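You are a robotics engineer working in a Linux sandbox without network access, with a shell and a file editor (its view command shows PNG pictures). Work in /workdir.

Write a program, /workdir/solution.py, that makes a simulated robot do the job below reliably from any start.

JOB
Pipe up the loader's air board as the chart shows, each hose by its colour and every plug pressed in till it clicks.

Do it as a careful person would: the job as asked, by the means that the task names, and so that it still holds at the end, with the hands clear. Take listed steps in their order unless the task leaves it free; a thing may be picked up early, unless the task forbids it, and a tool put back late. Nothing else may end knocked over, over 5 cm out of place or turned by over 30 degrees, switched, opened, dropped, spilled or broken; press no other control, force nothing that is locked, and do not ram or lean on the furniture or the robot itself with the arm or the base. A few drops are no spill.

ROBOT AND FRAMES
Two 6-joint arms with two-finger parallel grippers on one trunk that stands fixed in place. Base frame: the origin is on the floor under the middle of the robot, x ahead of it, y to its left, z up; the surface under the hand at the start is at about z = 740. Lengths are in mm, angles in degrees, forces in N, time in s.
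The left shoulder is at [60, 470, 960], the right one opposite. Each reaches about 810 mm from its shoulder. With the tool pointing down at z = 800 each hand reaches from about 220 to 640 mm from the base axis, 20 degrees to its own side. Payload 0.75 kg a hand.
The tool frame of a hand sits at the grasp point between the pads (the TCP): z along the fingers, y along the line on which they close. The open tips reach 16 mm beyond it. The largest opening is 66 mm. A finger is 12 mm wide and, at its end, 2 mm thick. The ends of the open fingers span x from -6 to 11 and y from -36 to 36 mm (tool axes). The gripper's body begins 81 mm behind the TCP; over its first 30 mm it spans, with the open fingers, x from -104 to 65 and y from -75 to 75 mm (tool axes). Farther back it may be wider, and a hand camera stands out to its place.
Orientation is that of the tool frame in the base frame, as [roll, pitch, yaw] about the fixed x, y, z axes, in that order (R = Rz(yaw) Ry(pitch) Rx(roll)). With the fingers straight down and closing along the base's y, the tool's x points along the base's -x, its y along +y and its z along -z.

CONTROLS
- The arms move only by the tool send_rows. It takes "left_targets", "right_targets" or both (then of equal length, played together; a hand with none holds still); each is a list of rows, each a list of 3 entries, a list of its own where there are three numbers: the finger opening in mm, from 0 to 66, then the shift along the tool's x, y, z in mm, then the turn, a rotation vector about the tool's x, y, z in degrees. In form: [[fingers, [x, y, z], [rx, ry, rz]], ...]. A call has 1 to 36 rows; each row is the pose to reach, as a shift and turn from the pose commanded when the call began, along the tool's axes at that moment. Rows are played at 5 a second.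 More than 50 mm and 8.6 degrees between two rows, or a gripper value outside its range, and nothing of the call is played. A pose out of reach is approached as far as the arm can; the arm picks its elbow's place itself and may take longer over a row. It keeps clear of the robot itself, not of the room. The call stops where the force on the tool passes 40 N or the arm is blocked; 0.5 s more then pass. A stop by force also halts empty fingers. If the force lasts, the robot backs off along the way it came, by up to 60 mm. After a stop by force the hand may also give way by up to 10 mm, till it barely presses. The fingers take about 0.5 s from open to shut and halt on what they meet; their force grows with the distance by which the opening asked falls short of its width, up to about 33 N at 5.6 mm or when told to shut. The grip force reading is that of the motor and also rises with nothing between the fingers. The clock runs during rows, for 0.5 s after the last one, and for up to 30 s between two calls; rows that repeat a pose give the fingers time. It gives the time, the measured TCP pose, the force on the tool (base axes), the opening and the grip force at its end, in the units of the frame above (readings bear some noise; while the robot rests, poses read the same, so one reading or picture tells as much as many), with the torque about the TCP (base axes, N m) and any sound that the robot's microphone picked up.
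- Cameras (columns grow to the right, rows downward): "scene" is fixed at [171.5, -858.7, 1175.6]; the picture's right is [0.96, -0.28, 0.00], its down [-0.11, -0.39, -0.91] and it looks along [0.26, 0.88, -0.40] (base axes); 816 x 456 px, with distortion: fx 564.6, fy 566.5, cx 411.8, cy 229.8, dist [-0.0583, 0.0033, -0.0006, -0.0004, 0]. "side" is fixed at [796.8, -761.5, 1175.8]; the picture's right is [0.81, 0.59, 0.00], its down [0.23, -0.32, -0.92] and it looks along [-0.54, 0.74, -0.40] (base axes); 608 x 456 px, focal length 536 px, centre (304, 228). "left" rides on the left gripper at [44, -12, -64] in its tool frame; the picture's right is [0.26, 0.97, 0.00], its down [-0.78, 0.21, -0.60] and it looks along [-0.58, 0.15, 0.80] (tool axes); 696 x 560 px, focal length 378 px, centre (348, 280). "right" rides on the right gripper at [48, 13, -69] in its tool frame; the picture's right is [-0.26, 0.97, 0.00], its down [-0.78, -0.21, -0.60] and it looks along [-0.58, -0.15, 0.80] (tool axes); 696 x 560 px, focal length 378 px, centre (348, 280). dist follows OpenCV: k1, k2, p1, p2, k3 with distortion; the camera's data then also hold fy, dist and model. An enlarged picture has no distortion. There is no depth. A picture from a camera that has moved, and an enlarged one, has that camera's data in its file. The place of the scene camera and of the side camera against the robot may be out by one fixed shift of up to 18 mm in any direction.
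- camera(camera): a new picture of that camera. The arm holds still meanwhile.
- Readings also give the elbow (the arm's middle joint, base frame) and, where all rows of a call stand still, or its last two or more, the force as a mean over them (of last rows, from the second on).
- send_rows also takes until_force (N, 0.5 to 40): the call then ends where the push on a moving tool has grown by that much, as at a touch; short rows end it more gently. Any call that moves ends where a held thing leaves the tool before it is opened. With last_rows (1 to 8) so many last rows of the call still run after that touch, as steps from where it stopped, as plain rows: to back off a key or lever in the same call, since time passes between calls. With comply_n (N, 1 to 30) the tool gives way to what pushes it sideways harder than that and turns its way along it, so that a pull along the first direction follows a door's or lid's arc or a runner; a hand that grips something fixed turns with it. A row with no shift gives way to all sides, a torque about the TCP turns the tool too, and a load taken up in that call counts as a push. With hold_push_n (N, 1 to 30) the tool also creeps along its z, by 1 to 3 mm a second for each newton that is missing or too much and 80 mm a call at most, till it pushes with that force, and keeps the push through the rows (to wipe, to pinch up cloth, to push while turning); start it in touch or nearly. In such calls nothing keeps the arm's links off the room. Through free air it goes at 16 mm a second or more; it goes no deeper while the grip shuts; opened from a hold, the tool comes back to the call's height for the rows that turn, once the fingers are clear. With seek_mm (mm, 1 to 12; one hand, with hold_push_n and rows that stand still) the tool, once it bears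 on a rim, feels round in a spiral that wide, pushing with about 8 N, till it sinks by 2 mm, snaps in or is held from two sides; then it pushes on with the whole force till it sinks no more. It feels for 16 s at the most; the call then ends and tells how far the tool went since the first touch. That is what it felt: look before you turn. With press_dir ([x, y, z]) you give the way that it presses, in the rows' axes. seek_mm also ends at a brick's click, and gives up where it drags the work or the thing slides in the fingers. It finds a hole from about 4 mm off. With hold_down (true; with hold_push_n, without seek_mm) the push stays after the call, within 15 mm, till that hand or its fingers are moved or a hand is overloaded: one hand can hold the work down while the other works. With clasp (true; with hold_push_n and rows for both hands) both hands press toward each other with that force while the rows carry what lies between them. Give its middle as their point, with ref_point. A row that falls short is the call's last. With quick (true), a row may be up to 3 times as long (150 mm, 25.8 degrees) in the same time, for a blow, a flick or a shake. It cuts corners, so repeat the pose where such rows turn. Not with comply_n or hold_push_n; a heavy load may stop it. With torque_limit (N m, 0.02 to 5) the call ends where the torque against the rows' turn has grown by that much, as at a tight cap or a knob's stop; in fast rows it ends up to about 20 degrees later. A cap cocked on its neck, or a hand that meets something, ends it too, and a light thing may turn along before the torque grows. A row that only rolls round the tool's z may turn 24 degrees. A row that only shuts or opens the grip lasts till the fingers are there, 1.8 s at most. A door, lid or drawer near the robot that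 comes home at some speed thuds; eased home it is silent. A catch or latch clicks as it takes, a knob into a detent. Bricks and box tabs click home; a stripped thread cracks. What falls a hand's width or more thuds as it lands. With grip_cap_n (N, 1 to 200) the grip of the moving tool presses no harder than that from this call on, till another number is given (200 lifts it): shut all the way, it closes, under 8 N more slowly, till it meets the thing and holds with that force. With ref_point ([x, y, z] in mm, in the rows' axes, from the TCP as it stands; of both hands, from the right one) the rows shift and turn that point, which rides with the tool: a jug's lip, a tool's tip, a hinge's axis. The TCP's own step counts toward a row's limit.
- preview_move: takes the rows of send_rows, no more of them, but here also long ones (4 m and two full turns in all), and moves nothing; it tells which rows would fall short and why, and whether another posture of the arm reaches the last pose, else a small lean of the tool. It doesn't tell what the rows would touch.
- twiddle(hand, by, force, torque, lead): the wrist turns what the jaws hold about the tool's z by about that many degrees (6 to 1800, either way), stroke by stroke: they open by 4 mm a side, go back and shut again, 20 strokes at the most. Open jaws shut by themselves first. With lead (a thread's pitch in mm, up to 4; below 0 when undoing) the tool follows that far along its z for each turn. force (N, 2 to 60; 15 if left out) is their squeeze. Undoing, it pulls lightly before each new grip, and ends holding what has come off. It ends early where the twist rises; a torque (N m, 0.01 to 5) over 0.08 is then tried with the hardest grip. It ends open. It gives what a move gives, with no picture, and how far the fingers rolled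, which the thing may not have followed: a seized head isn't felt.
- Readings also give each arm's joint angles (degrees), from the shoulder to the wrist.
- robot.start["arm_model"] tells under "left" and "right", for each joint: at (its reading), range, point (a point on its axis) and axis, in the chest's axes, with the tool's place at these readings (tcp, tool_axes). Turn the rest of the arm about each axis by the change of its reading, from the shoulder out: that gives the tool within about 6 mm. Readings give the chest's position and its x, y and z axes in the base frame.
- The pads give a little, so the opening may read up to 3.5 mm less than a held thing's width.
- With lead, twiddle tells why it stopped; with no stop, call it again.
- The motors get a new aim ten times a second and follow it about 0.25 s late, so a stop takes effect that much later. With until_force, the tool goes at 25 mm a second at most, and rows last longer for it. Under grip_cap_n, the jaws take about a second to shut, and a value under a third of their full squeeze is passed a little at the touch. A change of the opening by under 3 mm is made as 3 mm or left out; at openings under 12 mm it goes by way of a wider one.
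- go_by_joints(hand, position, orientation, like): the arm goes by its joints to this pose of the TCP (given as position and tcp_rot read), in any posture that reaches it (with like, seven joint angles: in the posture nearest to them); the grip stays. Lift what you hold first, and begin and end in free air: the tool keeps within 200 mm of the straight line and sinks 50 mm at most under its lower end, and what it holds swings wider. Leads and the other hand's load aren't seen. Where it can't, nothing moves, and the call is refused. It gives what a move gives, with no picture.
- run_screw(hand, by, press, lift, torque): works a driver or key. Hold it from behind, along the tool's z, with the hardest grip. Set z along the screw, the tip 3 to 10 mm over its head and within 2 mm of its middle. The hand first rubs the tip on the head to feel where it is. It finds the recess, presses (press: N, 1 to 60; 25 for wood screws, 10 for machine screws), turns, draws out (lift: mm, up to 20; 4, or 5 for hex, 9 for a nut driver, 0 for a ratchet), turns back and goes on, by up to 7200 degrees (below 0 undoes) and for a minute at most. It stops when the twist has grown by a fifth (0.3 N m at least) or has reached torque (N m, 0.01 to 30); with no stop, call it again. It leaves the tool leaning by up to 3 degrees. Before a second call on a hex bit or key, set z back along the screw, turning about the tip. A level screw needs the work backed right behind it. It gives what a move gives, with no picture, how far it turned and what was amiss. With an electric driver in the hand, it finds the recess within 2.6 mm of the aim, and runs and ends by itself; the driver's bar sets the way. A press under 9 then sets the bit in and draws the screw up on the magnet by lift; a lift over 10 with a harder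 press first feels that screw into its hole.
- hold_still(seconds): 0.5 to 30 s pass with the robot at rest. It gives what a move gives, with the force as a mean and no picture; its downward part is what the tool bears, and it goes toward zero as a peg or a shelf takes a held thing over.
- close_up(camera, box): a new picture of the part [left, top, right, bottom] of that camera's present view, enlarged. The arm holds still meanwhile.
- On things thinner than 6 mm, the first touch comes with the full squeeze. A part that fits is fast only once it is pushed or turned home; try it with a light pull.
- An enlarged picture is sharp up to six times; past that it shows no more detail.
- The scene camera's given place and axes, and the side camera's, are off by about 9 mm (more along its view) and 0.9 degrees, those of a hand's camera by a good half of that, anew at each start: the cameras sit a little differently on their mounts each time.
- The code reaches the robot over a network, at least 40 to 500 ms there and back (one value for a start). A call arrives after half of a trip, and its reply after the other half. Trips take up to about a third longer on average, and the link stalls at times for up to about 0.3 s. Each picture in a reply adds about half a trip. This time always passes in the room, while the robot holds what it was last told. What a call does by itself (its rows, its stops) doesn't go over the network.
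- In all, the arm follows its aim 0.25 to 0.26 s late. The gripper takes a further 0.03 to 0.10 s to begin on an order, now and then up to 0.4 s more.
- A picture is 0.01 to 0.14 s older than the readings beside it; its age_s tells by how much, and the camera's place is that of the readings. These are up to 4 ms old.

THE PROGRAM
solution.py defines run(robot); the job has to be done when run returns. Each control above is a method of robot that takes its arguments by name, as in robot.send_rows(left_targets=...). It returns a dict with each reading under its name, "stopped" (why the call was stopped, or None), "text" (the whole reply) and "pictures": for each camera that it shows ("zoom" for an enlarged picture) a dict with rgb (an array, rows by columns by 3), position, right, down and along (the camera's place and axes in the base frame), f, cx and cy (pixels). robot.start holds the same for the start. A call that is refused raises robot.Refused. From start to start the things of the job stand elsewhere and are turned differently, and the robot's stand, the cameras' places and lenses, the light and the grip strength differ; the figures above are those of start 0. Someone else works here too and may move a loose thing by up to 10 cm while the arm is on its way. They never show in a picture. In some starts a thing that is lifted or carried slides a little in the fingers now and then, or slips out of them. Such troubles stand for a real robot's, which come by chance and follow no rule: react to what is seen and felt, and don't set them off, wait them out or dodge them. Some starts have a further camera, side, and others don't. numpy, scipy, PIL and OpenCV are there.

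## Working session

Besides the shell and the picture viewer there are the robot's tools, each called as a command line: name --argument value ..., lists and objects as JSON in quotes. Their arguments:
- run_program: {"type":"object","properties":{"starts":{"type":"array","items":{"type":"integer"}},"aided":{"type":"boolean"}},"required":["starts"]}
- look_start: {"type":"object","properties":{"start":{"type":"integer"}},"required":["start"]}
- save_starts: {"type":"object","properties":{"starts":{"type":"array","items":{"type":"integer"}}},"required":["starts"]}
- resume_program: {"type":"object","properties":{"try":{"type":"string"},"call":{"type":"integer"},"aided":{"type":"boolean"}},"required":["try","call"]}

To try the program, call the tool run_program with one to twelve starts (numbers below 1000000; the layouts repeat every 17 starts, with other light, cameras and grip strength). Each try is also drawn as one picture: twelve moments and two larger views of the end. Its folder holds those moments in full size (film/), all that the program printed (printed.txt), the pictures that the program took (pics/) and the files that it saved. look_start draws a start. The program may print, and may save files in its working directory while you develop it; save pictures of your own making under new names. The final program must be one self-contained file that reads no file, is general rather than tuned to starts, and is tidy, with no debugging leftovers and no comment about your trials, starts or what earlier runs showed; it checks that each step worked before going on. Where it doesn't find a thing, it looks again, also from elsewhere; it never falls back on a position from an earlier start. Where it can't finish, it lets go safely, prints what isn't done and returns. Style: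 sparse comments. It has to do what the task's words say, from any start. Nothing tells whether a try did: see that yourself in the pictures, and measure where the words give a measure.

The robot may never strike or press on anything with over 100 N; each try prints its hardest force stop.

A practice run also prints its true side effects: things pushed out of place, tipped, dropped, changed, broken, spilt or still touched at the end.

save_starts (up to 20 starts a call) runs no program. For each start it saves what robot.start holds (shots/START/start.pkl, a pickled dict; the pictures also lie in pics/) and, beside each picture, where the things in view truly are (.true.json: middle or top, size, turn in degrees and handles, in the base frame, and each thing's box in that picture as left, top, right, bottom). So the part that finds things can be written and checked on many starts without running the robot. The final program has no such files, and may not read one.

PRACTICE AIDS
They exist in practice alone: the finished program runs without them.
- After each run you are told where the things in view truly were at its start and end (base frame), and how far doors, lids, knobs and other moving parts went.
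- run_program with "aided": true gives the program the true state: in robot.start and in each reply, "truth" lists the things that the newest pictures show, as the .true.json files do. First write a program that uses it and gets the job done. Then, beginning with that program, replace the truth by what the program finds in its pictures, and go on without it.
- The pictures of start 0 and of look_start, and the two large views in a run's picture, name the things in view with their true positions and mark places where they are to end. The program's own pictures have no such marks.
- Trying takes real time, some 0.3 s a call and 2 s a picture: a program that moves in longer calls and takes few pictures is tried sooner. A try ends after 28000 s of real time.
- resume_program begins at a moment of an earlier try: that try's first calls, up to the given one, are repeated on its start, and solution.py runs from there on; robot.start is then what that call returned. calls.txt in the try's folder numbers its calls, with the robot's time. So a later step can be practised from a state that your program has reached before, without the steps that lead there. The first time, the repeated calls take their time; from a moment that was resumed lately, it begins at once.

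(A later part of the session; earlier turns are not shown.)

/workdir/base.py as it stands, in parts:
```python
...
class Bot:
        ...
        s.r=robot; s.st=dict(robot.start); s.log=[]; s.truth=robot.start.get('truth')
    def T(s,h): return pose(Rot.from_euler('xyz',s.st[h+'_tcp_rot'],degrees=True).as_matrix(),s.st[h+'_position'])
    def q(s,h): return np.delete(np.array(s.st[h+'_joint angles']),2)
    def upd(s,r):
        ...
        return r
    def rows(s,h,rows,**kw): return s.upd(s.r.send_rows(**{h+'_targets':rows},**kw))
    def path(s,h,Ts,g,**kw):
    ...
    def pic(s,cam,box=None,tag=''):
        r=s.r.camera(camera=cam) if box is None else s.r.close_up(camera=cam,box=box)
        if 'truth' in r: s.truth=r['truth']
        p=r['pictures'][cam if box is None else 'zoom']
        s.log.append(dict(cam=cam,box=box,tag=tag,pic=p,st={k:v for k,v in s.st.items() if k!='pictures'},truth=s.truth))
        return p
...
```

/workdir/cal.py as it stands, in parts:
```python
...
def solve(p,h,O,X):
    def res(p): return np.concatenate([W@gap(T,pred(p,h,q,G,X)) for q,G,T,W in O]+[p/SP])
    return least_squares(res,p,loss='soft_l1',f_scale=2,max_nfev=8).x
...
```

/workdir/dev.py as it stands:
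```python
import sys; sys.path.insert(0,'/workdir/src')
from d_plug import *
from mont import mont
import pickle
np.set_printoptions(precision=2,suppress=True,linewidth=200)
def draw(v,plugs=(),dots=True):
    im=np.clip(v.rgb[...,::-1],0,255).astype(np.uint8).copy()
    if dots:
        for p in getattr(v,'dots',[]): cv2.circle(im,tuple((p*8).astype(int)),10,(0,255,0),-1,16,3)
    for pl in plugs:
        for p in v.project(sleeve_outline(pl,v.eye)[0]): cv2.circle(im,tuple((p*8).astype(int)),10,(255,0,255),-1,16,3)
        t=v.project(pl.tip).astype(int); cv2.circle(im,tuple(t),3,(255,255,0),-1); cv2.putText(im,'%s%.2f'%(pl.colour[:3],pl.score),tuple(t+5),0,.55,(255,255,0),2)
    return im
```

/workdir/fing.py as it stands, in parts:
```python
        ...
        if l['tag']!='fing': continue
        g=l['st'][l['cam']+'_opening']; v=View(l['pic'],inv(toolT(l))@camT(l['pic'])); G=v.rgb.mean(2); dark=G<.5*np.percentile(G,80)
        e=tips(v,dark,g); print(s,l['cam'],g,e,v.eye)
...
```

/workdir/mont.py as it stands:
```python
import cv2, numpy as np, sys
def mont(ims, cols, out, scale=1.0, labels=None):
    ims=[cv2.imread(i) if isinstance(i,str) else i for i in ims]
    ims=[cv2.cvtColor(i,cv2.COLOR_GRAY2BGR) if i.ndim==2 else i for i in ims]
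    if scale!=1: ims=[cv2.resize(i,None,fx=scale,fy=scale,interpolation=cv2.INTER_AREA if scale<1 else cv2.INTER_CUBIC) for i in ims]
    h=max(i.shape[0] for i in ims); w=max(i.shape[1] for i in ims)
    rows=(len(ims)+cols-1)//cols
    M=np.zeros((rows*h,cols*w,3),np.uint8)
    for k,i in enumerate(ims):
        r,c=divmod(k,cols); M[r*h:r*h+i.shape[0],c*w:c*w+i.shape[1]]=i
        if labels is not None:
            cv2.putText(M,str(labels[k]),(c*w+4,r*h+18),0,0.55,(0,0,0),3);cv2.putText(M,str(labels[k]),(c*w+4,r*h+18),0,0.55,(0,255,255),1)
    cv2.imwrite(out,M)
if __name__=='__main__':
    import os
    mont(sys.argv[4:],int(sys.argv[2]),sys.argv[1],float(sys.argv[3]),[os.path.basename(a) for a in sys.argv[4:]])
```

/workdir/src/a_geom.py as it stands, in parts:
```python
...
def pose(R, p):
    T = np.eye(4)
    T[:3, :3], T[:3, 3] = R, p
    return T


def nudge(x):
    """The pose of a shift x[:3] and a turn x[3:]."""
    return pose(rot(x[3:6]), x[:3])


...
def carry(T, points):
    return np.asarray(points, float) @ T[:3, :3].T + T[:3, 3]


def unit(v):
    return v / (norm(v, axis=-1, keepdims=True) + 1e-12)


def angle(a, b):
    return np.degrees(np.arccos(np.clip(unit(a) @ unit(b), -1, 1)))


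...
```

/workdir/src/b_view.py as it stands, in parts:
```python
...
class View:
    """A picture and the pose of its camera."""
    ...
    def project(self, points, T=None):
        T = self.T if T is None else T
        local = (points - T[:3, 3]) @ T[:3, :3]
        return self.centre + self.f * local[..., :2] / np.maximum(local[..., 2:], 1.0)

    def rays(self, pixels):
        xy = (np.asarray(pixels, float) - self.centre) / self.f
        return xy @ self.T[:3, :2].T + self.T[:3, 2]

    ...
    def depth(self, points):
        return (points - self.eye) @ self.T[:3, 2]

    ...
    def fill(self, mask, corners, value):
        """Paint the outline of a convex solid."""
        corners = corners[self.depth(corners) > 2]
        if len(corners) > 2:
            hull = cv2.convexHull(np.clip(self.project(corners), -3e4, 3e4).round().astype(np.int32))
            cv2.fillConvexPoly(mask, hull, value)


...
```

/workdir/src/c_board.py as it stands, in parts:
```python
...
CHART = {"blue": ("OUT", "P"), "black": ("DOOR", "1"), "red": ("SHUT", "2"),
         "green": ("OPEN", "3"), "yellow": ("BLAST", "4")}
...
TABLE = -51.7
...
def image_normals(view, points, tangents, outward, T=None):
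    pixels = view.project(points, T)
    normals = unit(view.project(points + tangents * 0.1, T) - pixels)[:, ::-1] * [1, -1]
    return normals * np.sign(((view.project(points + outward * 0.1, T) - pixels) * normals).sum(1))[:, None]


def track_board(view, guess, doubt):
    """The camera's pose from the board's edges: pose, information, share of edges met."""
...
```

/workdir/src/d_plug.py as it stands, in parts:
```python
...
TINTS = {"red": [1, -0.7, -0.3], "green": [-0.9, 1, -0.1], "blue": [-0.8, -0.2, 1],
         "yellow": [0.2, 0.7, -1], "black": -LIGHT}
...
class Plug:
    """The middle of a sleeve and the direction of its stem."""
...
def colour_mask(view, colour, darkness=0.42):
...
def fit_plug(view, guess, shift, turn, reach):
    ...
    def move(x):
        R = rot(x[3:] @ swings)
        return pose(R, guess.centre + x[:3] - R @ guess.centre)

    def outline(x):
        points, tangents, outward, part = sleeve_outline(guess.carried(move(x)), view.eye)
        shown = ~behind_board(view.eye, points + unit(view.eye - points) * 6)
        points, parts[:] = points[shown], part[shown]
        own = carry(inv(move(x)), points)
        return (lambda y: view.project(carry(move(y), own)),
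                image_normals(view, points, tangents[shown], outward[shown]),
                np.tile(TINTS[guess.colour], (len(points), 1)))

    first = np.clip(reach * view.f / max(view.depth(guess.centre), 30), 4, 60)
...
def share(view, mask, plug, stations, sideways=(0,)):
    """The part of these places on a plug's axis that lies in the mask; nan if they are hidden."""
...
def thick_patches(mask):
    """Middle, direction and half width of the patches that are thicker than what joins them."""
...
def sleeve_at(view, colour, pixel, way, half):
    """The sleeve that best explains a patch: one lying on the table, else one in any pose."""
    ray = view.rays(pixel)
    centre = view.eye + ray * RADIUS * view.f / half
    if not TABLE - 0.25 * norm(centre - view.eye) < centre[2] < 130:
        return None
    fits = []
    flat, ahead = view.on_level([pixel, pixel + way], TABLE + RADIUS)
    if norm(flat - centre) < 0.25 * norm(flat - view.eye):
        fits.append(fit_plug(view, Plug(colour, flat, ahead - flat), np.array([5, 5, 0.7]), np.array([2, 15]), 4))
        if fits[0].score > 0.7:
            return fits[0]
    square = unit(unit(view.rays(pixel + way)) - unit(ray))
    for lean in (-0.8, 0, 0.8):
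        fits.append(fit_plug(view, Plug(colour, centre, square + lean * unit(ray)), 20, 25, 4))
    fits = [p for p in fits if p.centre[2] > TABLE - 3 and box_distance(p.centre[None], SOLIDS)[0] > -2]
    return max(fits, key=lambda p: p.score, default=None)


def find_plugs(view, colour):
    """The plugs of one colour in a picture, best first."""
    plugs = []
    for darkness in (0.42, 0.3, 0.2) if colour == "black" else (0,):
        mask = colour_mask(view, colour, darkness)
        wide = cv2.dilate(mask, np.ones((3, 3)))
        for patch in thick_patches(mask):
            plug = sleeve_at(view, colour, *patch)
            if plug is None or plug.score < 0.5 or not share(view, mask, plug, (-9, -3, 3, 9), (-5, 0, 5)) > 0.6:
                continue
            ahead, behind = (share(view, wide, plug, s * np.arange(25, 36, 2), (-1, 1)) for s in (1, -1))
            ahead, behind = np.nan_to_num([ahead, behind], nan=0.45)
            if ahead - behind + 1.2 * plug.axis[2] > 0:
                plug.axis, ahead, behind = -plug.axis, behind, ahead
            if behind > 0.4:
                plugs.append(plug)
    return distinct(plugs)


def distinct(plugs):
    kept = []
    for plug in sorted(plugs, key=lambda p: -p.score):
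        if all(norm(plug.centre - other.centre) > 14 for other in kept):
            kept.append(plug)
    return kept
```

View /workdir/tmp/a.png

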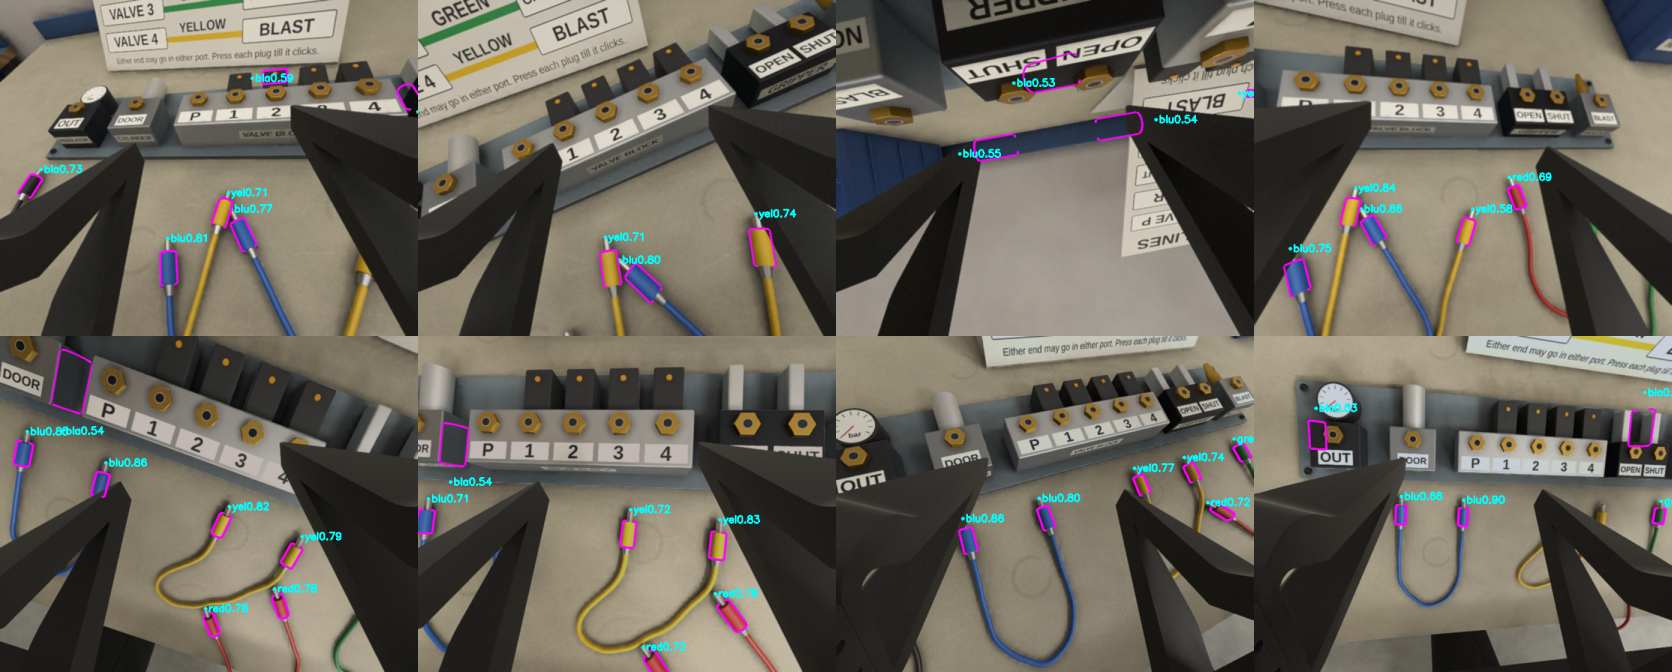

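```bash
cd /workdir; python3 - <<'E'
s=open('src/d_plug.py').read()
s=s.replace('''        return (lambda y: view.project(carry(move(y), own)),
                image_normals(view, points, tangents[shown], outward[shown]),
                np.tile(TINTS[guess.colour], (len(points), 1)))
''','''        normals = image_normals(view, points, tangents[shown], outward[shown])
        shading = 0.45 * normals * (np.abs(part[shown]) == 1)[:, None]  # dim flanks look a little narrower
        return (lambda y: view.project(carry(move(y), own)) - shading, normals,
                np.tile(TINTS[guess.colour], (len(points), 1)))
''')
a=s.index("def find_plugs"); b=s.index("def distinct")
s=s[:a]+'''def has_hose(view, mask, plug):
    """How surely a steel ferrule and then a hose follow behind the sleeve."""
    hose = share(view, cv2.dilate(mask, np.ones((3, 3))), plug, np.arange(-25, -34, -2), (-1, 1))
    if angle(plug.axis, view.eye - plug.centre) > 50 and share(view, mask, plug, (-18, -19, -20), (-2, 0, 2)) > 0.7:
        return 0.0
    return 0.45 if np.isnan(hose) else hose


def find_plugs(view, colour):
    """The plugs of one colour in a picture, best first."""
    plugs = []
    for darkness in (0.42, 0.3, 0.2) if colour == "black" else (0,):
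        mask = colour_mask(view, colour, darkness)
        for patch in thick_patches(mask):
            plug = sleeve_at(view, colour, *patch)
            if (plug is None or plug.score < 0.55
                    or not share(view, mask, plug, (-10, -3, 3, 10), (-5, 0, 5)) > 0.7
                    or share(view, mask, plug, (-10, -3, 3, 10), (-10, 10)) > 0.6
                    or share(view, mask, plug, (-23, 23), (-6.5, 6.5)) > 0.55):
                continue
            turned = Plug(colour, plug.centre, -plug.axis, plug.score)
            plug = max(plug, turned, key=lambda p: has_hose(view, mask, p) - 0.6 * p.axis[2])
            if has_hose(view, mask, plug) > 0.4:
                plugs.append(plug)
    return distinct(plugs)


'''+s[b:]
s=s.replace("if not TABLE - 0.25 * norm(centre - view.eye) < centre[2] < 130:","if not TABLE - 0.25 * norm(centre - view.eye) < centre[2] < 130 or centre[0] > 150:")
open('src/d_plug.py','w').write(s)
E
cat > src/e_arm.py <<'E'
from d_plug import *  #DEV
import pickle, time  #DEV
LOG = []  #DEV
def dbg(*a): print(*a, file=open("dbg.txt", "a"))  #DEV
np.set_printoptions(precision=1, suppress=True, linewidth=200)  #DEV

UPPER_ARM, FOREARM, HAND = np.array([59.55, 0, 300]), 300.0, 199.8
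SLACK = np.array([0.12, 1.0, 0.3, 0.1, 0.12, 0.0])  # how far a joint trails its command
# Sections of a finger: z, x from, x to, and its inner and outer face from the pad.
FINGER = [[(16, -2.5, 7.5, 0, 2), (-40, -23, 20, 6, 24)],
          [(-40, -23, 20, 6, 24), (-47, -25, 27.5, 7, 24), (-53, -25, 28, 7, 26), (-81, -15, 17, 9, 24)]]
BENCH_COLOUR = np.array([165, 155, 132])
WIDE = 66


class Failed(Exception):
    """A step did not work out."""


def finger_solids(opening):
    return [np.array([(x, s * (opening / 2 + y), z) for z, x0, x1, y0, y1 in sections
                      for x in (x0, x1) for y in (y0, y1)]) for s in (-1, 1) for sections in FINGER]


def picture_pose(picture):
    axes = np.array([picture["right"], picture["down"], picture["along"]]).T
    return pose(Rotation.from_matrix(axes).as_matrix(), picture["position"])


class Arm:
    """One arm with its camera.  It learns the errors of its readings from views of the board."""

    def __init__(self, robot, side):
        self.robot, self.side = robot, side
        self.sign = 1 if side == "right" else -1
        self.shoulder = np.add(robot.start["arm_model"][side]["point"][1], robot.start["chest position"])
        self.read(robot.start)
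        self.command = self.reading
        self.grip = self.opening
        self.droop = np.array([0, -0.45, 0, 0, 0, 0])
        self.mount = inv(self.reading) @ picture_pose(robot.start["pictures"][side])
        self.base = pose(np.eye(3), [-540, 0, TABLE - 740])
        self.errors = np.zeros(18)  # of the base, the joints' zeros and the tool
        self.fixes = []
        self.touch_up, self.fixed_at = np.zeros(6), self.q
        self.gain = 1.0

    def read(self, reply):
        turn = Rotation.from_euler("xyz", reply[self.side + "_tcp_rot"], degrees=True)
        self.reading = pose(turn.as_matrix(), reply[self.side + "_position"])
        self.opening = reply[self.side + "_opening"]
        self.force = np.array(reply[self.side + "_wrist_force"])
        coarse = np.delete(reply[self.side + "_joint angles"], 2)
        self.q = least_squares(lambda q: np.r_[gap(self.reading, self.forward(q)), (q - coarse) / 4], coarse).x

    def forward(self, q):
        R = rot(EZ * self.sign * q[0]) @ rot(EY * q[1])
        elbow = self.shoulder + R @ UPPER_ARM
        R = R @ rot(EY * (q[2] - 90))
        wrist = elbow + R[:, 0] * FOREARM
        R = R @ rot(EX * self.sign * q[3]) @ rot(EY * q[4]) @ rot(EX * self.sign * q[5]) @ rot(EY * 90)
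        return pose(R, wrist + R[:, 2] * HAND)

    def inverse(self, T):
        """Both wrist postures that reach a pose; none if it is too far."""
        wrist = T[:3, 3] - T[:3, 2] * HAND - self.shoulder
        far, upper, crank = norm(wrist), norm(UPPER_ARM), np.arctan2(UPPER_ARM[0], UPPER_ARM[2])
        if not 100 < far < upper + FOREARM - 0.5:
            return []
        yaw, lift, bend = np.degrees([
            np.arctan2(wrist[1], wrist[0]),
            np.arccos(wrist[2] / far) - np.arccos((upper ** 2 + far ** 2 - FOREARM ** 2) / (2 * upper * far)) - crank,
            np.arccos((far ** 2 - upper ** 2 - FOREARM ** 2) / (2 * upper * FOREARM)) + crank])
        R = (rot(EZ * yaw) @ rot(EY * (lift + bend - 90))).T @ T[:3, :3] @ rot(EY * -90)
        return [np.r_[self.sign * yaw, lift, bend, np.degrees([
            self.sign * np.arctan2(s * R[1, 0], -s * R[2, 0]), s * np.arccos(np.clip(R[0, 0], -1, 1)),
            self.sign * np.arctan2(s * R[0, 1], s * R[0, 2])])] for s in (1, -1)]

    def model(self, q, errors=None):
        """The tool's true pose on the board at joint readings q."""
        e = self.errors if errors is None else errors
        return nudge(e[:6]) @ self.base @ self.forward(q + e[6:12]) @ nudge(e[12:])

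    def postures(self, T, margin=2):
        """The joint readings at which the tool truly has the pose T."""
        e = self.errors
        found = [(q - e[6:12] + 180) % 360 - 180
                 for q in self.inverse(inv(nudge(e[:6]) @ self.base) @ T @ inv(nudge(e[12:])))]
        low, high = np.delete(self.robot.start["arm_model"][self.side]["range"], 2, 0).T
        return [q for q in found if (q > low + margin).all() and (q < high - margin).all()]

    @property
    def correction(self):
        """What the last view showed beyond the model; it fades as the arm moves on."""
        return nudge(self.touch_up * np.exp(-(norm(self.q - self.fixed_at) / 40) ** 2))

    @property
    def tool(self):
        return self.model(self.q) @ self.correction

    def send(self, commands, **options):
        """Play commanded poses as rows and keep track of the command."""
        for first in range(0, len(commands), 36):
            batch = commands[first:first + 36]
            rows = [[float(self.grip), d[:3].tolist(), d[3:].tolist()] for d in (gap(self.command, T) for T in batch)]
            reply = self.robot.send_rows(**{self.side + "_targets": rows}, **options)
            self.read(reply)
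            self.command = self.reading if reply["stopped"] else batch[-1]
            extra = {k: v for k, v in reply.items() if not k.startswith(("left", "right", "chest", "text", "clock", "truth", "pictures")) and v}  #DEV
            if extra: dbg("   reply", reply["clock"], extra, self.force)  #DEV
            if reply["stopped"]:
                break
        return reply

    def follow(self, path, rest=0, **options):
        """Pass through joint readings, leading each joint by as much as it trails."""
        aim = min(self.inverse(self.command) or [self.q], key=lambda q: norm(q - self.q))
        if np.abs(aim - self.q).max() > 20:
            aim = self.q
        lead, heading, commands = aim - self.q, np.zeros(6), [self.command]
        for before, q in zip([self.q] + path, path):
            moves = np.abs(q - before) > 0.04
            heading = np.where(moves, np.sign(q - before), heading)
            lead = np.where(moves, self.droop + SLACK * heading, lead)
            step = gap(commands[-1], self.forward(q + lead))
            count = int(max(norm(step[:3]) / 45, norm(step[3:]) / 7.8)) + 1
            commands += [commands[-1] @ nudge(step * (k + 1) / count) for k in range(count)]
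        reply = self.send(commands[1:] + commands[-1:] * rest, **options)
        if not reply["stopped"] and not options:
            self.droop += 0.6 * np.clip(path[-1] - self.q, -0.4, 0.4) * (heading != 0)
        return reply

    def line_path(self, q, start, end, step):
        """Joint readings along a straight way; None if the arm cannot follow it."""
        way = gap(start, end)
        count = int(max(norm(way[:3]) / step, norm(way[3:]) / 6)) + 1
        path = [q]
        for k in range(count):
            found = self.postures(start @ nudge(way * (k + 1) / count))
            path.append(min(found, key=lambda p: norm(p - path[-1]), default=None))
            if path[-1] is None or np.abs(path[-1] - path[-2]).max() > 40:
                return None
        return path[1:]

    def line(self, T, step=25, rest=3, **options):
        path = self.line_path(self.q, self.model(self.q), T @ inv(self.correction), step)
        if path is None:
            raise Failed("a straight move is out of reach")
        reply = self.follow(path, rest, **options)
        if reply["stopped"] and not options:
            raise Failed("the hand met something")
        return reply

    def swing(self, q):
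        """Go through free air by the joints."""
        T = self.forward(q)
        reply = self.robot.go_by_joints(
            hand=self.side, position=T[:3, 3].tolist(), like=np.insert(q, 2, 0).tolist(),
            orientation=Rotation.from_matrix(T[:3, :3]).as_euler("xyz", degrees=True).tolist())
        self.read(reply)
        dbg("   swing", reply["clock"], self.side, q, self.q - q, reply["stopped"] or "")  #DEV
        self.command = self.reading if reply["stopped"] else T
        self.droop = np.array([0, -0.45, 0, 0, 0, 0])
        if reply["stopped"]:
            raise Failed("the arm met something")

    def fingers(self, opening):
        self.grip = opening
        return self.send([self.command] * 4)

    def view_of(self, picture):
        view = View(picture, self.tool @ self.mount, self.gain)
        for solid in finger_solids(self.opening):
            view.fill(view.free, carry(self.tool, solid), 0)
        view.free = cv2.erode(view.free, np.ones((int(view.f / 50),) * 2))
        LOG.append((self.side, picture["rgb"], view.f, view.centre, self.gain, self.opening, self.mount.copy(), self.q, view.__dict__))  #DEV
        if len(LOG) > 12: LOG[-12] = LOG[-12][:-1] + ({k: v for k, v in LOG[-12][-1].items() if k not in ("rgb", "free")},)  #DEV
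        view.n = len(LOG) - 1  #DEV
        return view

    def picture(self):
        reply = self.robot.camera(camera=self.side)
        self.truth = reply.get("truth")  #DEV
        return reply["pictures"][self.side]

    def enlarge(self, view, point, span):
        """An enlarged view, span mm high, around a point of the view just taken."""
        size = np.array(view.free.shape[::-1])
        half = size / 2 * np.clip(span * view.f / view.depth(point) / size[1], 1 / 6, 0.9)
        middle = np.clip(view.project(point), half, size - half)
        box = np.r_[middle - half, middle + half].round().astype(int).tolist()
        return self.view_of(self.robot.close_up(camera=self.side, box=box)["pictures"]["zoom"])

    def learn(self, view, T, info):
        """Take the camera pose T, found from the board, into the model of the arm."""
        cover = 2 * inv(info + 1e-4 * np.eye(6))
        play = np.diag(np.repeat([0.5, 0.15], 3) ** 2)
        fix = self.q, T, np.linalg.cholesky(inv(cover + play)).T
        self.fixes = [f for f in self.fixes if norm(f[0] - self.q) > 12] + [fix]
        spread = np.r_[40, 40, 20, 1, 1, 5, [2.5] * 6, 1.2, 1.2, 1.2, 0.7, 0.7, 0.7]

        def misfit(e):
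            return np.concatenate([W @ gap(seen, self.model(q, e) @ self.mount) for q, seen, W in self.fixes]
                                  + [e / spread])

        self.errors = least_squares(misfit, self.errors, loss="soft_l1", f_scale=2, x_scale=spread,
                                    max_nfev=12 if len(self.fixes) < 8 else 2).x
        rest = gap(self.model(self.q) @ self.mount, T)
        kept = nudge(play @ np.linalg.solve(play + cover, rest))
        self.touch_up, self.fixed_at = gap(np.eye(4), self.mount @ kept @ inv(self.mount)), self.q
        view.T = self.tool @ self.mount

    def look(self):
        """A new view; where it shows the board, the arm's model learns from it."""
        view = self.view_of(self.picture())
        T, info, met = track_board(view, view.T, 1.5)
        dbg("   look", view.n, self.side, "met %.2f" % met, gap(view.T, T))  #DEV
        view.fixed = met > 0.45
        if view.fixed:
            self.learn(view, T, info)
        return view

    def find_mount(self, pictures):
        """Place the camera by the tips of the open fingers, which are dark in all pictures."""
        greys = [cv2.GaussianBlur(p["rgb"].mean(2), (0, 0), 0.8) for p in pictures]
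        dark = np.all([grey < 0.5 * np.percentile(grey, 80) for grey in greys], 0)
        labels = cv2.connectedComponents(dark.astype(np.uint8))[1]
        pixels = np.argwhere(dark & (np.bincount(labels.ravel())[labels] > 5000))[:, ::-1]
        view = View(pictures[0], self.mount)
        planes, sums = np.zeros((3, 3)), np.zeros(3)
        for s in (-1, 1):
            tip = np.array([7.5, s * self.opening / 2, 16])
            near = pixels[norm(pixels - view.project(tip), axis=1) < 90]
            if not len(near):
                raise Failed("the fingertips are not seen")
            outward = unit(view.project(tip + [1, -0.9 * s, 0]) - view.project(tip))
            ray = unit(view.rays(near[(near @ outward).argmax()] + outward * 1.5))
            plane = np.eye(3) - np.outer(ray, ray)
            planes, sums = planes + plane, sums + plane @ tip
        self.mount = pose(self.mount[:3, :3], np.linalg.solve(planes, sums))
        dbg("mount", self.side, view.eye, self.mount[:3, 3], "miss", norm(plane @ (tip - self.mount[:3, 3])))  #DEV
E
cat > t1.py <<'E'
from dev import *; import time
V=pickle.load(open('tmp/V.pkl','rb')); good=[];bad=[]
for i,v in enumerate(V):
    v.rgb=v.rgb.astype(np.float32)
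    for p in [p for c in CHART for p in find_plugs(v,c)]:
        (good if abs(p.centre[2]+44)<12 and -260<p.centre[0]<-90 and p.axis[0]>.6 else bad).append(p)
print(len(good),np.percentile([p.score for p in good],[5,25,50,75]),np.percentile([p.centre[2] for p in good],[5,25,50,75,95]),len(bad),[p for p in bad if p.score>.7])
for k in range(0,20,6): print(pickle.load(open(f'shots/{k}/start.pkl','rb'))['arm_model']['left']['point'][1])
E
python3 t1.py
```

```text
124 [0.68 0.75 0.81 0.87] [-49.24 -44.65 -44.32 -44.17 -39.72] 64 [<black [-18.6 125.5  87.3] [-0.99 -0.1   0.09] 0.72>, <black [  42.9 -121.9  -44.2] [ 1.    0.01 -0.  ] 0.85>, <black [  31.7 -230.7  -44.2] [-1.    0.   -0.01] 0.95>, <black [  49.9 -243.   -44.2] [-1.  0.  0.] 0.96>, <black [  69.9 -146.1  -44.4] [-1.   -0.01  0.  ] 0.74>, <black [-59.4 -99.2  32.4] [-0.77  0.47 -0.42] 0.74>, <black [-298.3 -142.7  -15.8] [-0.52 -0.26 -0.81] 0.70>, <black [  15.7 -180.   -16.7] [-0.18 -0.97  0.16] 0.96>, <black [  36.3 -225.   -44.1] [ 1.   -0.01  0.  ] 0.89>, <black [  74.7 -257.9  -44.3] [1.   0.01 0.  ] 0.95>, <black [  37.4 -221.5  -44.2] [ 1.   -0.    0.01] 0.93>, <black [  38.5 -231.2  -44.3] [ 1. -0. -0.] 0.79>, <black [  45.  -242.8  -44.2] [-1.   -0.01  0.  ] 0.94>, <black [  63.8 -253.9  -44.1] [ 1.   -0.01  0.  ] 0.87>, <black [  -7.3 -139.8   22. ] [-0.22 -0.14 -0.96] 0.71>, <green [-105.6 -261.7  -32. ] [ 1.   -0.03  0.01] 0.75>, <black [ 54.1 604.6 -29.7] [ 0.51 -0.82  0.26] 0.73>]
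[60.0, 470.0, 0.0]
[60.0, 470.0, 0.0]
[60.0, 470.0, 0.0]
[60.0, 470.0, 0.0]
```

```bash
cd /workdir && ls && wc -l src/*.py && cat src/a_geom.py src/b_view.py src/c_board.py
```

```text
__pycache__
base.py
bm.py
cal.py
dev.py
fing.py
mont.py
pics
plot.py
runs
shots
solution.py
src
start0
t1.py
tmp
   65 src/a_geom.py
   91 src/b_view.py
  129 src/c_board.py
  173 src/d_plug.py
  241 src/e_arm.py
  699 total
"""Pipe up the loader's air board: five coloured hoses, ten push-in plugs.

The board serves as a target from which each hand camera finds its true pose.
A plug is gripped at a slant, stood upright by a roll of the wrist, brought over
its port by sight and pressed in till it clicks.  Units: mm, degrees, N.
"""
import cv2
import numpy as np
from scipy.optimize import least_squares
from scipy.spatial.transform import Rotation

inv = np.linalg.inv
norm = np.linalg.norm
EX, EY, EZ = np.eye(3)


def rot(vector):
    return cv2.Rodrigues(np.radians(np.asarray(vector, float)))[0]


def rotvec(R):
    return Rotation.from_matrix(R).as_rotvec(degrees=True)


def pose(R, p):
    T = np.eye(4)
    T[:3, :3], T[:3, 3] = R, p
    return T


def nudge(x):
    """The pose of a shift x[:3] and a turn x[3:]."""
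    return pose(rot(x[3:6]), x[:3])


def gap(A, B):
    """Shift and turn from pose A to pose B, in A's axes."""
    D = inv(A) @ B
    return np.r_[D[:3, 3], rotvec(D[:3, :3])]


def shifted(T, by):
    return pose(T[:3, :3], T[:3, 3] + by)


def carry(T, points):
    return np.asarray(points, float) @ T[:3, :3].T + T[:3, 3]


def unit(v):
    return v / (norm(v, axis=-1, keepdims=True) + 1e-12)


def angle(a, b):
    return np.degrees(np.arccos(np.clip(unit(a) @ unit(b), -1, 1)))


def turn_onto(a, b):
    """The least turn that takes direction a to direction b."""
    return rot(unit(np.cross(a, b)) * angle(a, b))


def across(axis):
    u = unit(np.cross(axis, EZ if abs(axis[2]) < 0.8 else EX))
    return u, np.cross(axis, u)
from a_geom import *  #DEV


class View:
    """A picture and the pose of its camera."""

    def __init__(self, picture, T, gain=1.0):
        self.rgb = cv2.GaussianBlur((picture["rgb"] * gain).astype(np.float32), (0, 0), 0.8)
        self.f = picture["f"]
        self.centre = np.array([picture["cx"], picture["cy"]]) - 0.5
        self.T = T
        self.free = np.ones(self.rgb.shape[:2], np.uint8)

    @property
    def eye(self):
        return self.T[:3, 3]

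    def project(self, points, T=None):
        T = self.T if T is None else T
        local = (points - T[:3, 3]) @ T[:3, :3]
        return self.centre + self.f * local[..., :2] / np.maximum(local[..., 2:], 1.0)

    def rays(self, pixels):
        xy = (np.asarray(pixels, float) - self.centre) / self.f
        return xy @ self.T[:3, :2].T + self.T[:3, 2]

    def on_level(self, pixels, z):
        rays = self.rays(pixels)
        return self.eye + rays * (z - self.eye[2]) / np.minimum(rays[..., 2:], -1e-3)

    def depth(self, points):
        return (points - self.eye) @ self.T[:3, 2]

    def sees(self, pixels):
        return sample(self.free, pixels, cv2.INTER_NEAREST) > 0

    def fill(self, mask, corners, value):
        """Paint the outline of a convex solid."""
        corners = corners[self.depth(corners) > 2]
        if len(corners) > 2:
            hull = cv2.convexHull(np.clip(self.project(corners), -3e4, 3e4).round().astype(np.int32))
            cv2.fillConvexPoly(mask, hull, value)


def sample(image, pixels, how=cv2.INTER_LINEAR):
    grid = pixels.reshape(len(pixels), -1, 2).astype(np.float32)
    return cv2.remap(image, grid, None, how).reshape(pixels.shape[:-1] + image.shape[2:])


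def edge_peaks(view, pixels, normals, tints, reach):
    """Offsets and strengths of the steps along each normal at which its tint falls."""
    steps = np.arange(-reach - 2, reach + 3)
    lines = pixels[:, None] + normals[:, None] * steps[:, None]
    colours = sample(view.rgb, lines)
    signal = np.einsum("nkc,nc->nk", colours, tints)
    light = colours.mean(2)
    fall = signal[:, :-2] - signal[:, 2:]
    a, b, c = fall[:, :-2], fall[:, 1:-1], fall[:, 2:]
    free = view.sees(lines)
    contrast = b / (light[:, 2:-2] + 25)
    peak = (b > a) & (b >= c) & (contrast > 0.03) & free[:, :-4] & free[:, 4:]
    offsets = steps[2:-2] + np.clip(0.5 * (c - a) / np.maximum(2 * b - a - c, 1e-6), -0.5, 0.5)
    return offsets, peak * contrast ** 2 / (contrast ** 2 + 0.1 ** 2)


def fit_outline(view, outline, x, spread, reaches, x_prior=None):
    """Move the parameters x till a model's outline lies on the picture's edges.

    outline(x) gives (draw, normals, tints); draw(x) gives the outline's pixels.
    Returns x, its information matrix and, for each outline point, how well it
    met an edge (nan where it is hidden).
    """
    x = np.array(x, float)
    x_prior = x.copy() if x_prior is None else x_prior
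    prior = np.diag(1 / np.square(spread, dtype=float))
    for reach in reaches:
        draw, normals, tints = outline(x)
        if len(normals) < 8:
            return x, 0 * prior, np.zeros(1)
        pixels = draw(x)
        J = np.stack([((draw(x + d) - pixels) * normals).sum(1) for d in np.eye(len(x)) * 1e-3], 1) * 1e3
        offsets, strength = edge_peaks(view, pixels, normals, tints, reach)
        rows, dx = np.arange(len(pixels)), np.zeros(len(x))
        for width in np.maximum(reach * np.array([0.7, 0.5, 0.35, 0.25, 0.2]), 0.7):
            merit = strength / (1 + ((offsets - (J @ dx)[:, None]) / width) ** 2 / 2) ** 2
            best = merit.argmax(1)
            weight = merit[rows, best] / max(1.0, width) ** 2
            info = J.T @ (J * weight[:, None])
            dx = np.linalg.solve(info + prior, J.T @ (weight * offsets[rows, best]) + prior @ (x_prior - x))
        x += dx
    return x, info, np.where(view.sees(pixels), merit[rows, best], np.nan)
from b_view import *  #DEV

# All work is done in the board's frame: origin on top of valve port 2,
# x away from the robot, y to the left along the row of ports, z up.
PORTS = {"OUT": 270, "DOOR": 175, "P": 90, "1": 45, "2": 0, "3": -45, "4": -90,
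         "OPEN": -160, "SHUT": -205, "BLAST": -280}
CHART = {"blue": ("OUT", "P"), "black": ("DOOR", "1"), "red": ("SHUT", "2"),
         "green": ("OPEN", "3"), "yellow": ("BLAST", "4")}
PORT_Y = np.array(list(PORTS.values()), float)
TABLE = -51.7
BLOCKS = [(270, 30, 27), (175, 30, 27), (0, 115, 40), (-182.5, 45, 40), (-280, 27.5, 24.5)]  # y, half width, half sign
SOLIDS = np.array([[(-40, y - w, -60), (15, y + w, -6)] for y, w, _ in BLOCKS]
                  + [[(15, y0, -60), (x1, y1, z1)] for y0, y1, x1, z1 in
                     [(248, 292, 66, -9), (160, 190, 78, -12), (-105, 60, 64, -10),
                      (-213, -152, 66, -15), (-290, -270, 70, -15)]]
                  + [[(-55, -330, -60), (75, 330, -44)]], float)
LIGHT = np.ones(3) / 3
WARM = np.array([0.6, 0.2, -0.8])


def port_top(name):
    return EY * PORTS[name]


def board_edges():
    """Samples of the board's edges: point, tangent, outward, seen from, tint inside."""
    edges = []

    def line(middle, half, outward, facing, tint, count):
        for t in np.linspace(-1, 1, count + 2)[1:-1]:
            edges.append([middle + half * t, unit(half), outward, facing, tint])

    def label(middle, along, up, facing):
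        for s in (-1, 1):
            line(middle + s * up, along, s * unit(up), facing, LIGHT, 7)
            line(middle + s * along, up, s * unit(along), facing, LIGHT, 4)

    for top in np.outer(PORT_Y, EY):
        for a in range(0, 360, 30):
            out, tangent, _ = rot(EZ * a).T
            line(top + out * 3.7 + EZ * 0.4, tangent, out, EZ, -LIGHT, 1)
            if a % 60 == 0:
                line(top + out * 9.55, tangent * 5.5, out, -out, WARM, 3)
                line(top + out * 9.55 - EZ * 5.7, tangent * 5.5, out, out, WARM, 3)
        label(top + [-27, 0, -5.7], EY * 20.1, EX * 9.1, EZ)
    for y, _, half in BLOCKS:
        label(np.array([-40.3, y, -25.2]), EY * half, EZ * 6.8, -EX)
    for out, half, count in ((EX * 65, EY * 330, 60), (EY * 330, EX * 65, 12)):
        for s in (-1, 1):
            for z, facing in ((-44.6, -s), (TABLE, s)):
                line(s * out + [10, 0, z], half, s * unit(out), facing * unit(out), -WARM - LIGHT / 2, count)
    return np.array(edges)


EDGES = board_edges()


def behind_board(eye, points):
    way = (eye - points)[:, None] + 1e-9
    a = (SOLIDS[:-1, 0] + 0.6 - points[:, None]) / way
    b = (SOLIDS[:-1, 1] - 0.6 - points[:, None]) / way
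    return (np.maximum(np.minimum(a, b).max(2), 0) < np.maximum(a, b).min(2)).any(1)


def box_distance(points, boxes):
    """Distance of each point from the nearest box; below zero inside it."""
    out = np.maximum(boxes[:, 0] - points[:, None], points[:, None] - boxes[:, 1])
    return (norm(np.maximum(out, 0), axis=2) + np.minimum(out.max(2), 0)).min(1)


def image_normals(view, points, tangents, outward, T=None):
    pixels = view.project(points, T)
    normals = unit(view.project(points + tangents * 0.1, T) - pixels)[:, ::-1] * [1, -1]
    return normals * np.sign(((view.project(points + outward * 0.1, T) - pixels) * normals).sum(1))[:, None]


def track_board(view, guess, doubt):
    """The camera's pose from the board's edges: pose, information, share of edges met."""
    def outline(x):
        T = guess @ nudge(x)
        sight = T[:3, 3] - EDGES[:, 0]
        edges = EDGES[((sight * EDGES[:, 3]).sum(1) > 0) & (sight @ T[:3, 2] < -20)
                      & view.sees(view.project(EDGES[:, 0], T))]
        edges = edges[~behind_board(T[:3, 3], edges[:, 0])]
        points, tangents, outward, _, tints = edges.transpose(1, 0, 2)
        view.dots = view.project(points, T)  #DEV
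        return (lambda y: view.project(points, guess @ nudge(y)),
                image_normals(view, points, tangents, outward, T), tints)

    reaches = (20, 12, 8, 5, 3) if doubt > 2 else (12, 7, 4, 3)
    x, info, met = fit_outline(view, outline, np.zeros(6), np.repeat([doubt, doubt / 3], 3), reaches)
    seen = np.isfinite(met)
    return guess @ nudge(x), info, met[seen].mean() if seen.sum() >= 25 else 0.0


def port_spots(view):
    """Pixels of the bores: holes in brass-coloured patches."""
    r, g, b = cv2.split(view.rgb / (view.rgb.sum(2, keepdims=True) + 30))
    brass = ((r - b > 0.2) & (g - b > 0.12)).astype(np.uint8)
    contours, tree = cv2.findContours(brass, cv2.RETR_CCOMP, cv2.CHAIN_APPROX_NONE)
    areas = [cv2.contourArea(c) for c in contours]
    return np.array([c[:, 0].mean(0) for i, c in enumerate(contours) if tree[0, i, 3] >= 0
                     and areas[i] > 15 and 0.08 < areas[i] / areas[tree[0, i, 3]] < 0.55]).reshape(-1, 2)


def board_guesses(view, least, off_by):
    """Camera poses under which the bores in view match the pattern of ports."""
    pixels = port_spots(view)
    spots = view.on_level(pixels, 0)[:, :2]
    matches = {}
    for a, b in np.argwhere(spots[:, None, 1] - spots[:, 1] > np.abs(spots[:, None, 0] - spots[:, 0])):
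        span = PORT_Y[:, None] - PORT_Y
        for i, j in np.argwhere(np.abs(span / norm(spots[a] - spots[b]) - 1) < 0.18):
            if norm(spots[a] - [0, PORT_Y[i]]) < off_by:
                row = spots[a] + np.outer(span[i] / span[i, j], spots[b] - spots[a])
                miss = norm(spots[:, None] - row, axis=2)
                pairs = tuple(map(tuple, np.argwhere(miss < 7)))
                if len(pairs) >= least:
                    matches[pairs] = max(matches.get(pairs, 0), (1 - miss[miss < 7] / 14).sum())
    guesses = []
    for pairs in sorted(matches, key=matches.get, reverse=True)[:3]:
        spot, port = np.array(pairs).T

        def misfit(x):
            drawn = view.project(np.outer(PORT_Y[port], EY), nudge(x) @ view.T)
            return np.r_[(drawn - pixels[spot]).ravel(), x / [off_by, off_by, 15, 3, 3, off_by / 8]]

        guesses.append(nudge(least_squares(misfit, np.zeros(6)).x) @ view.T)
    return guesses
```

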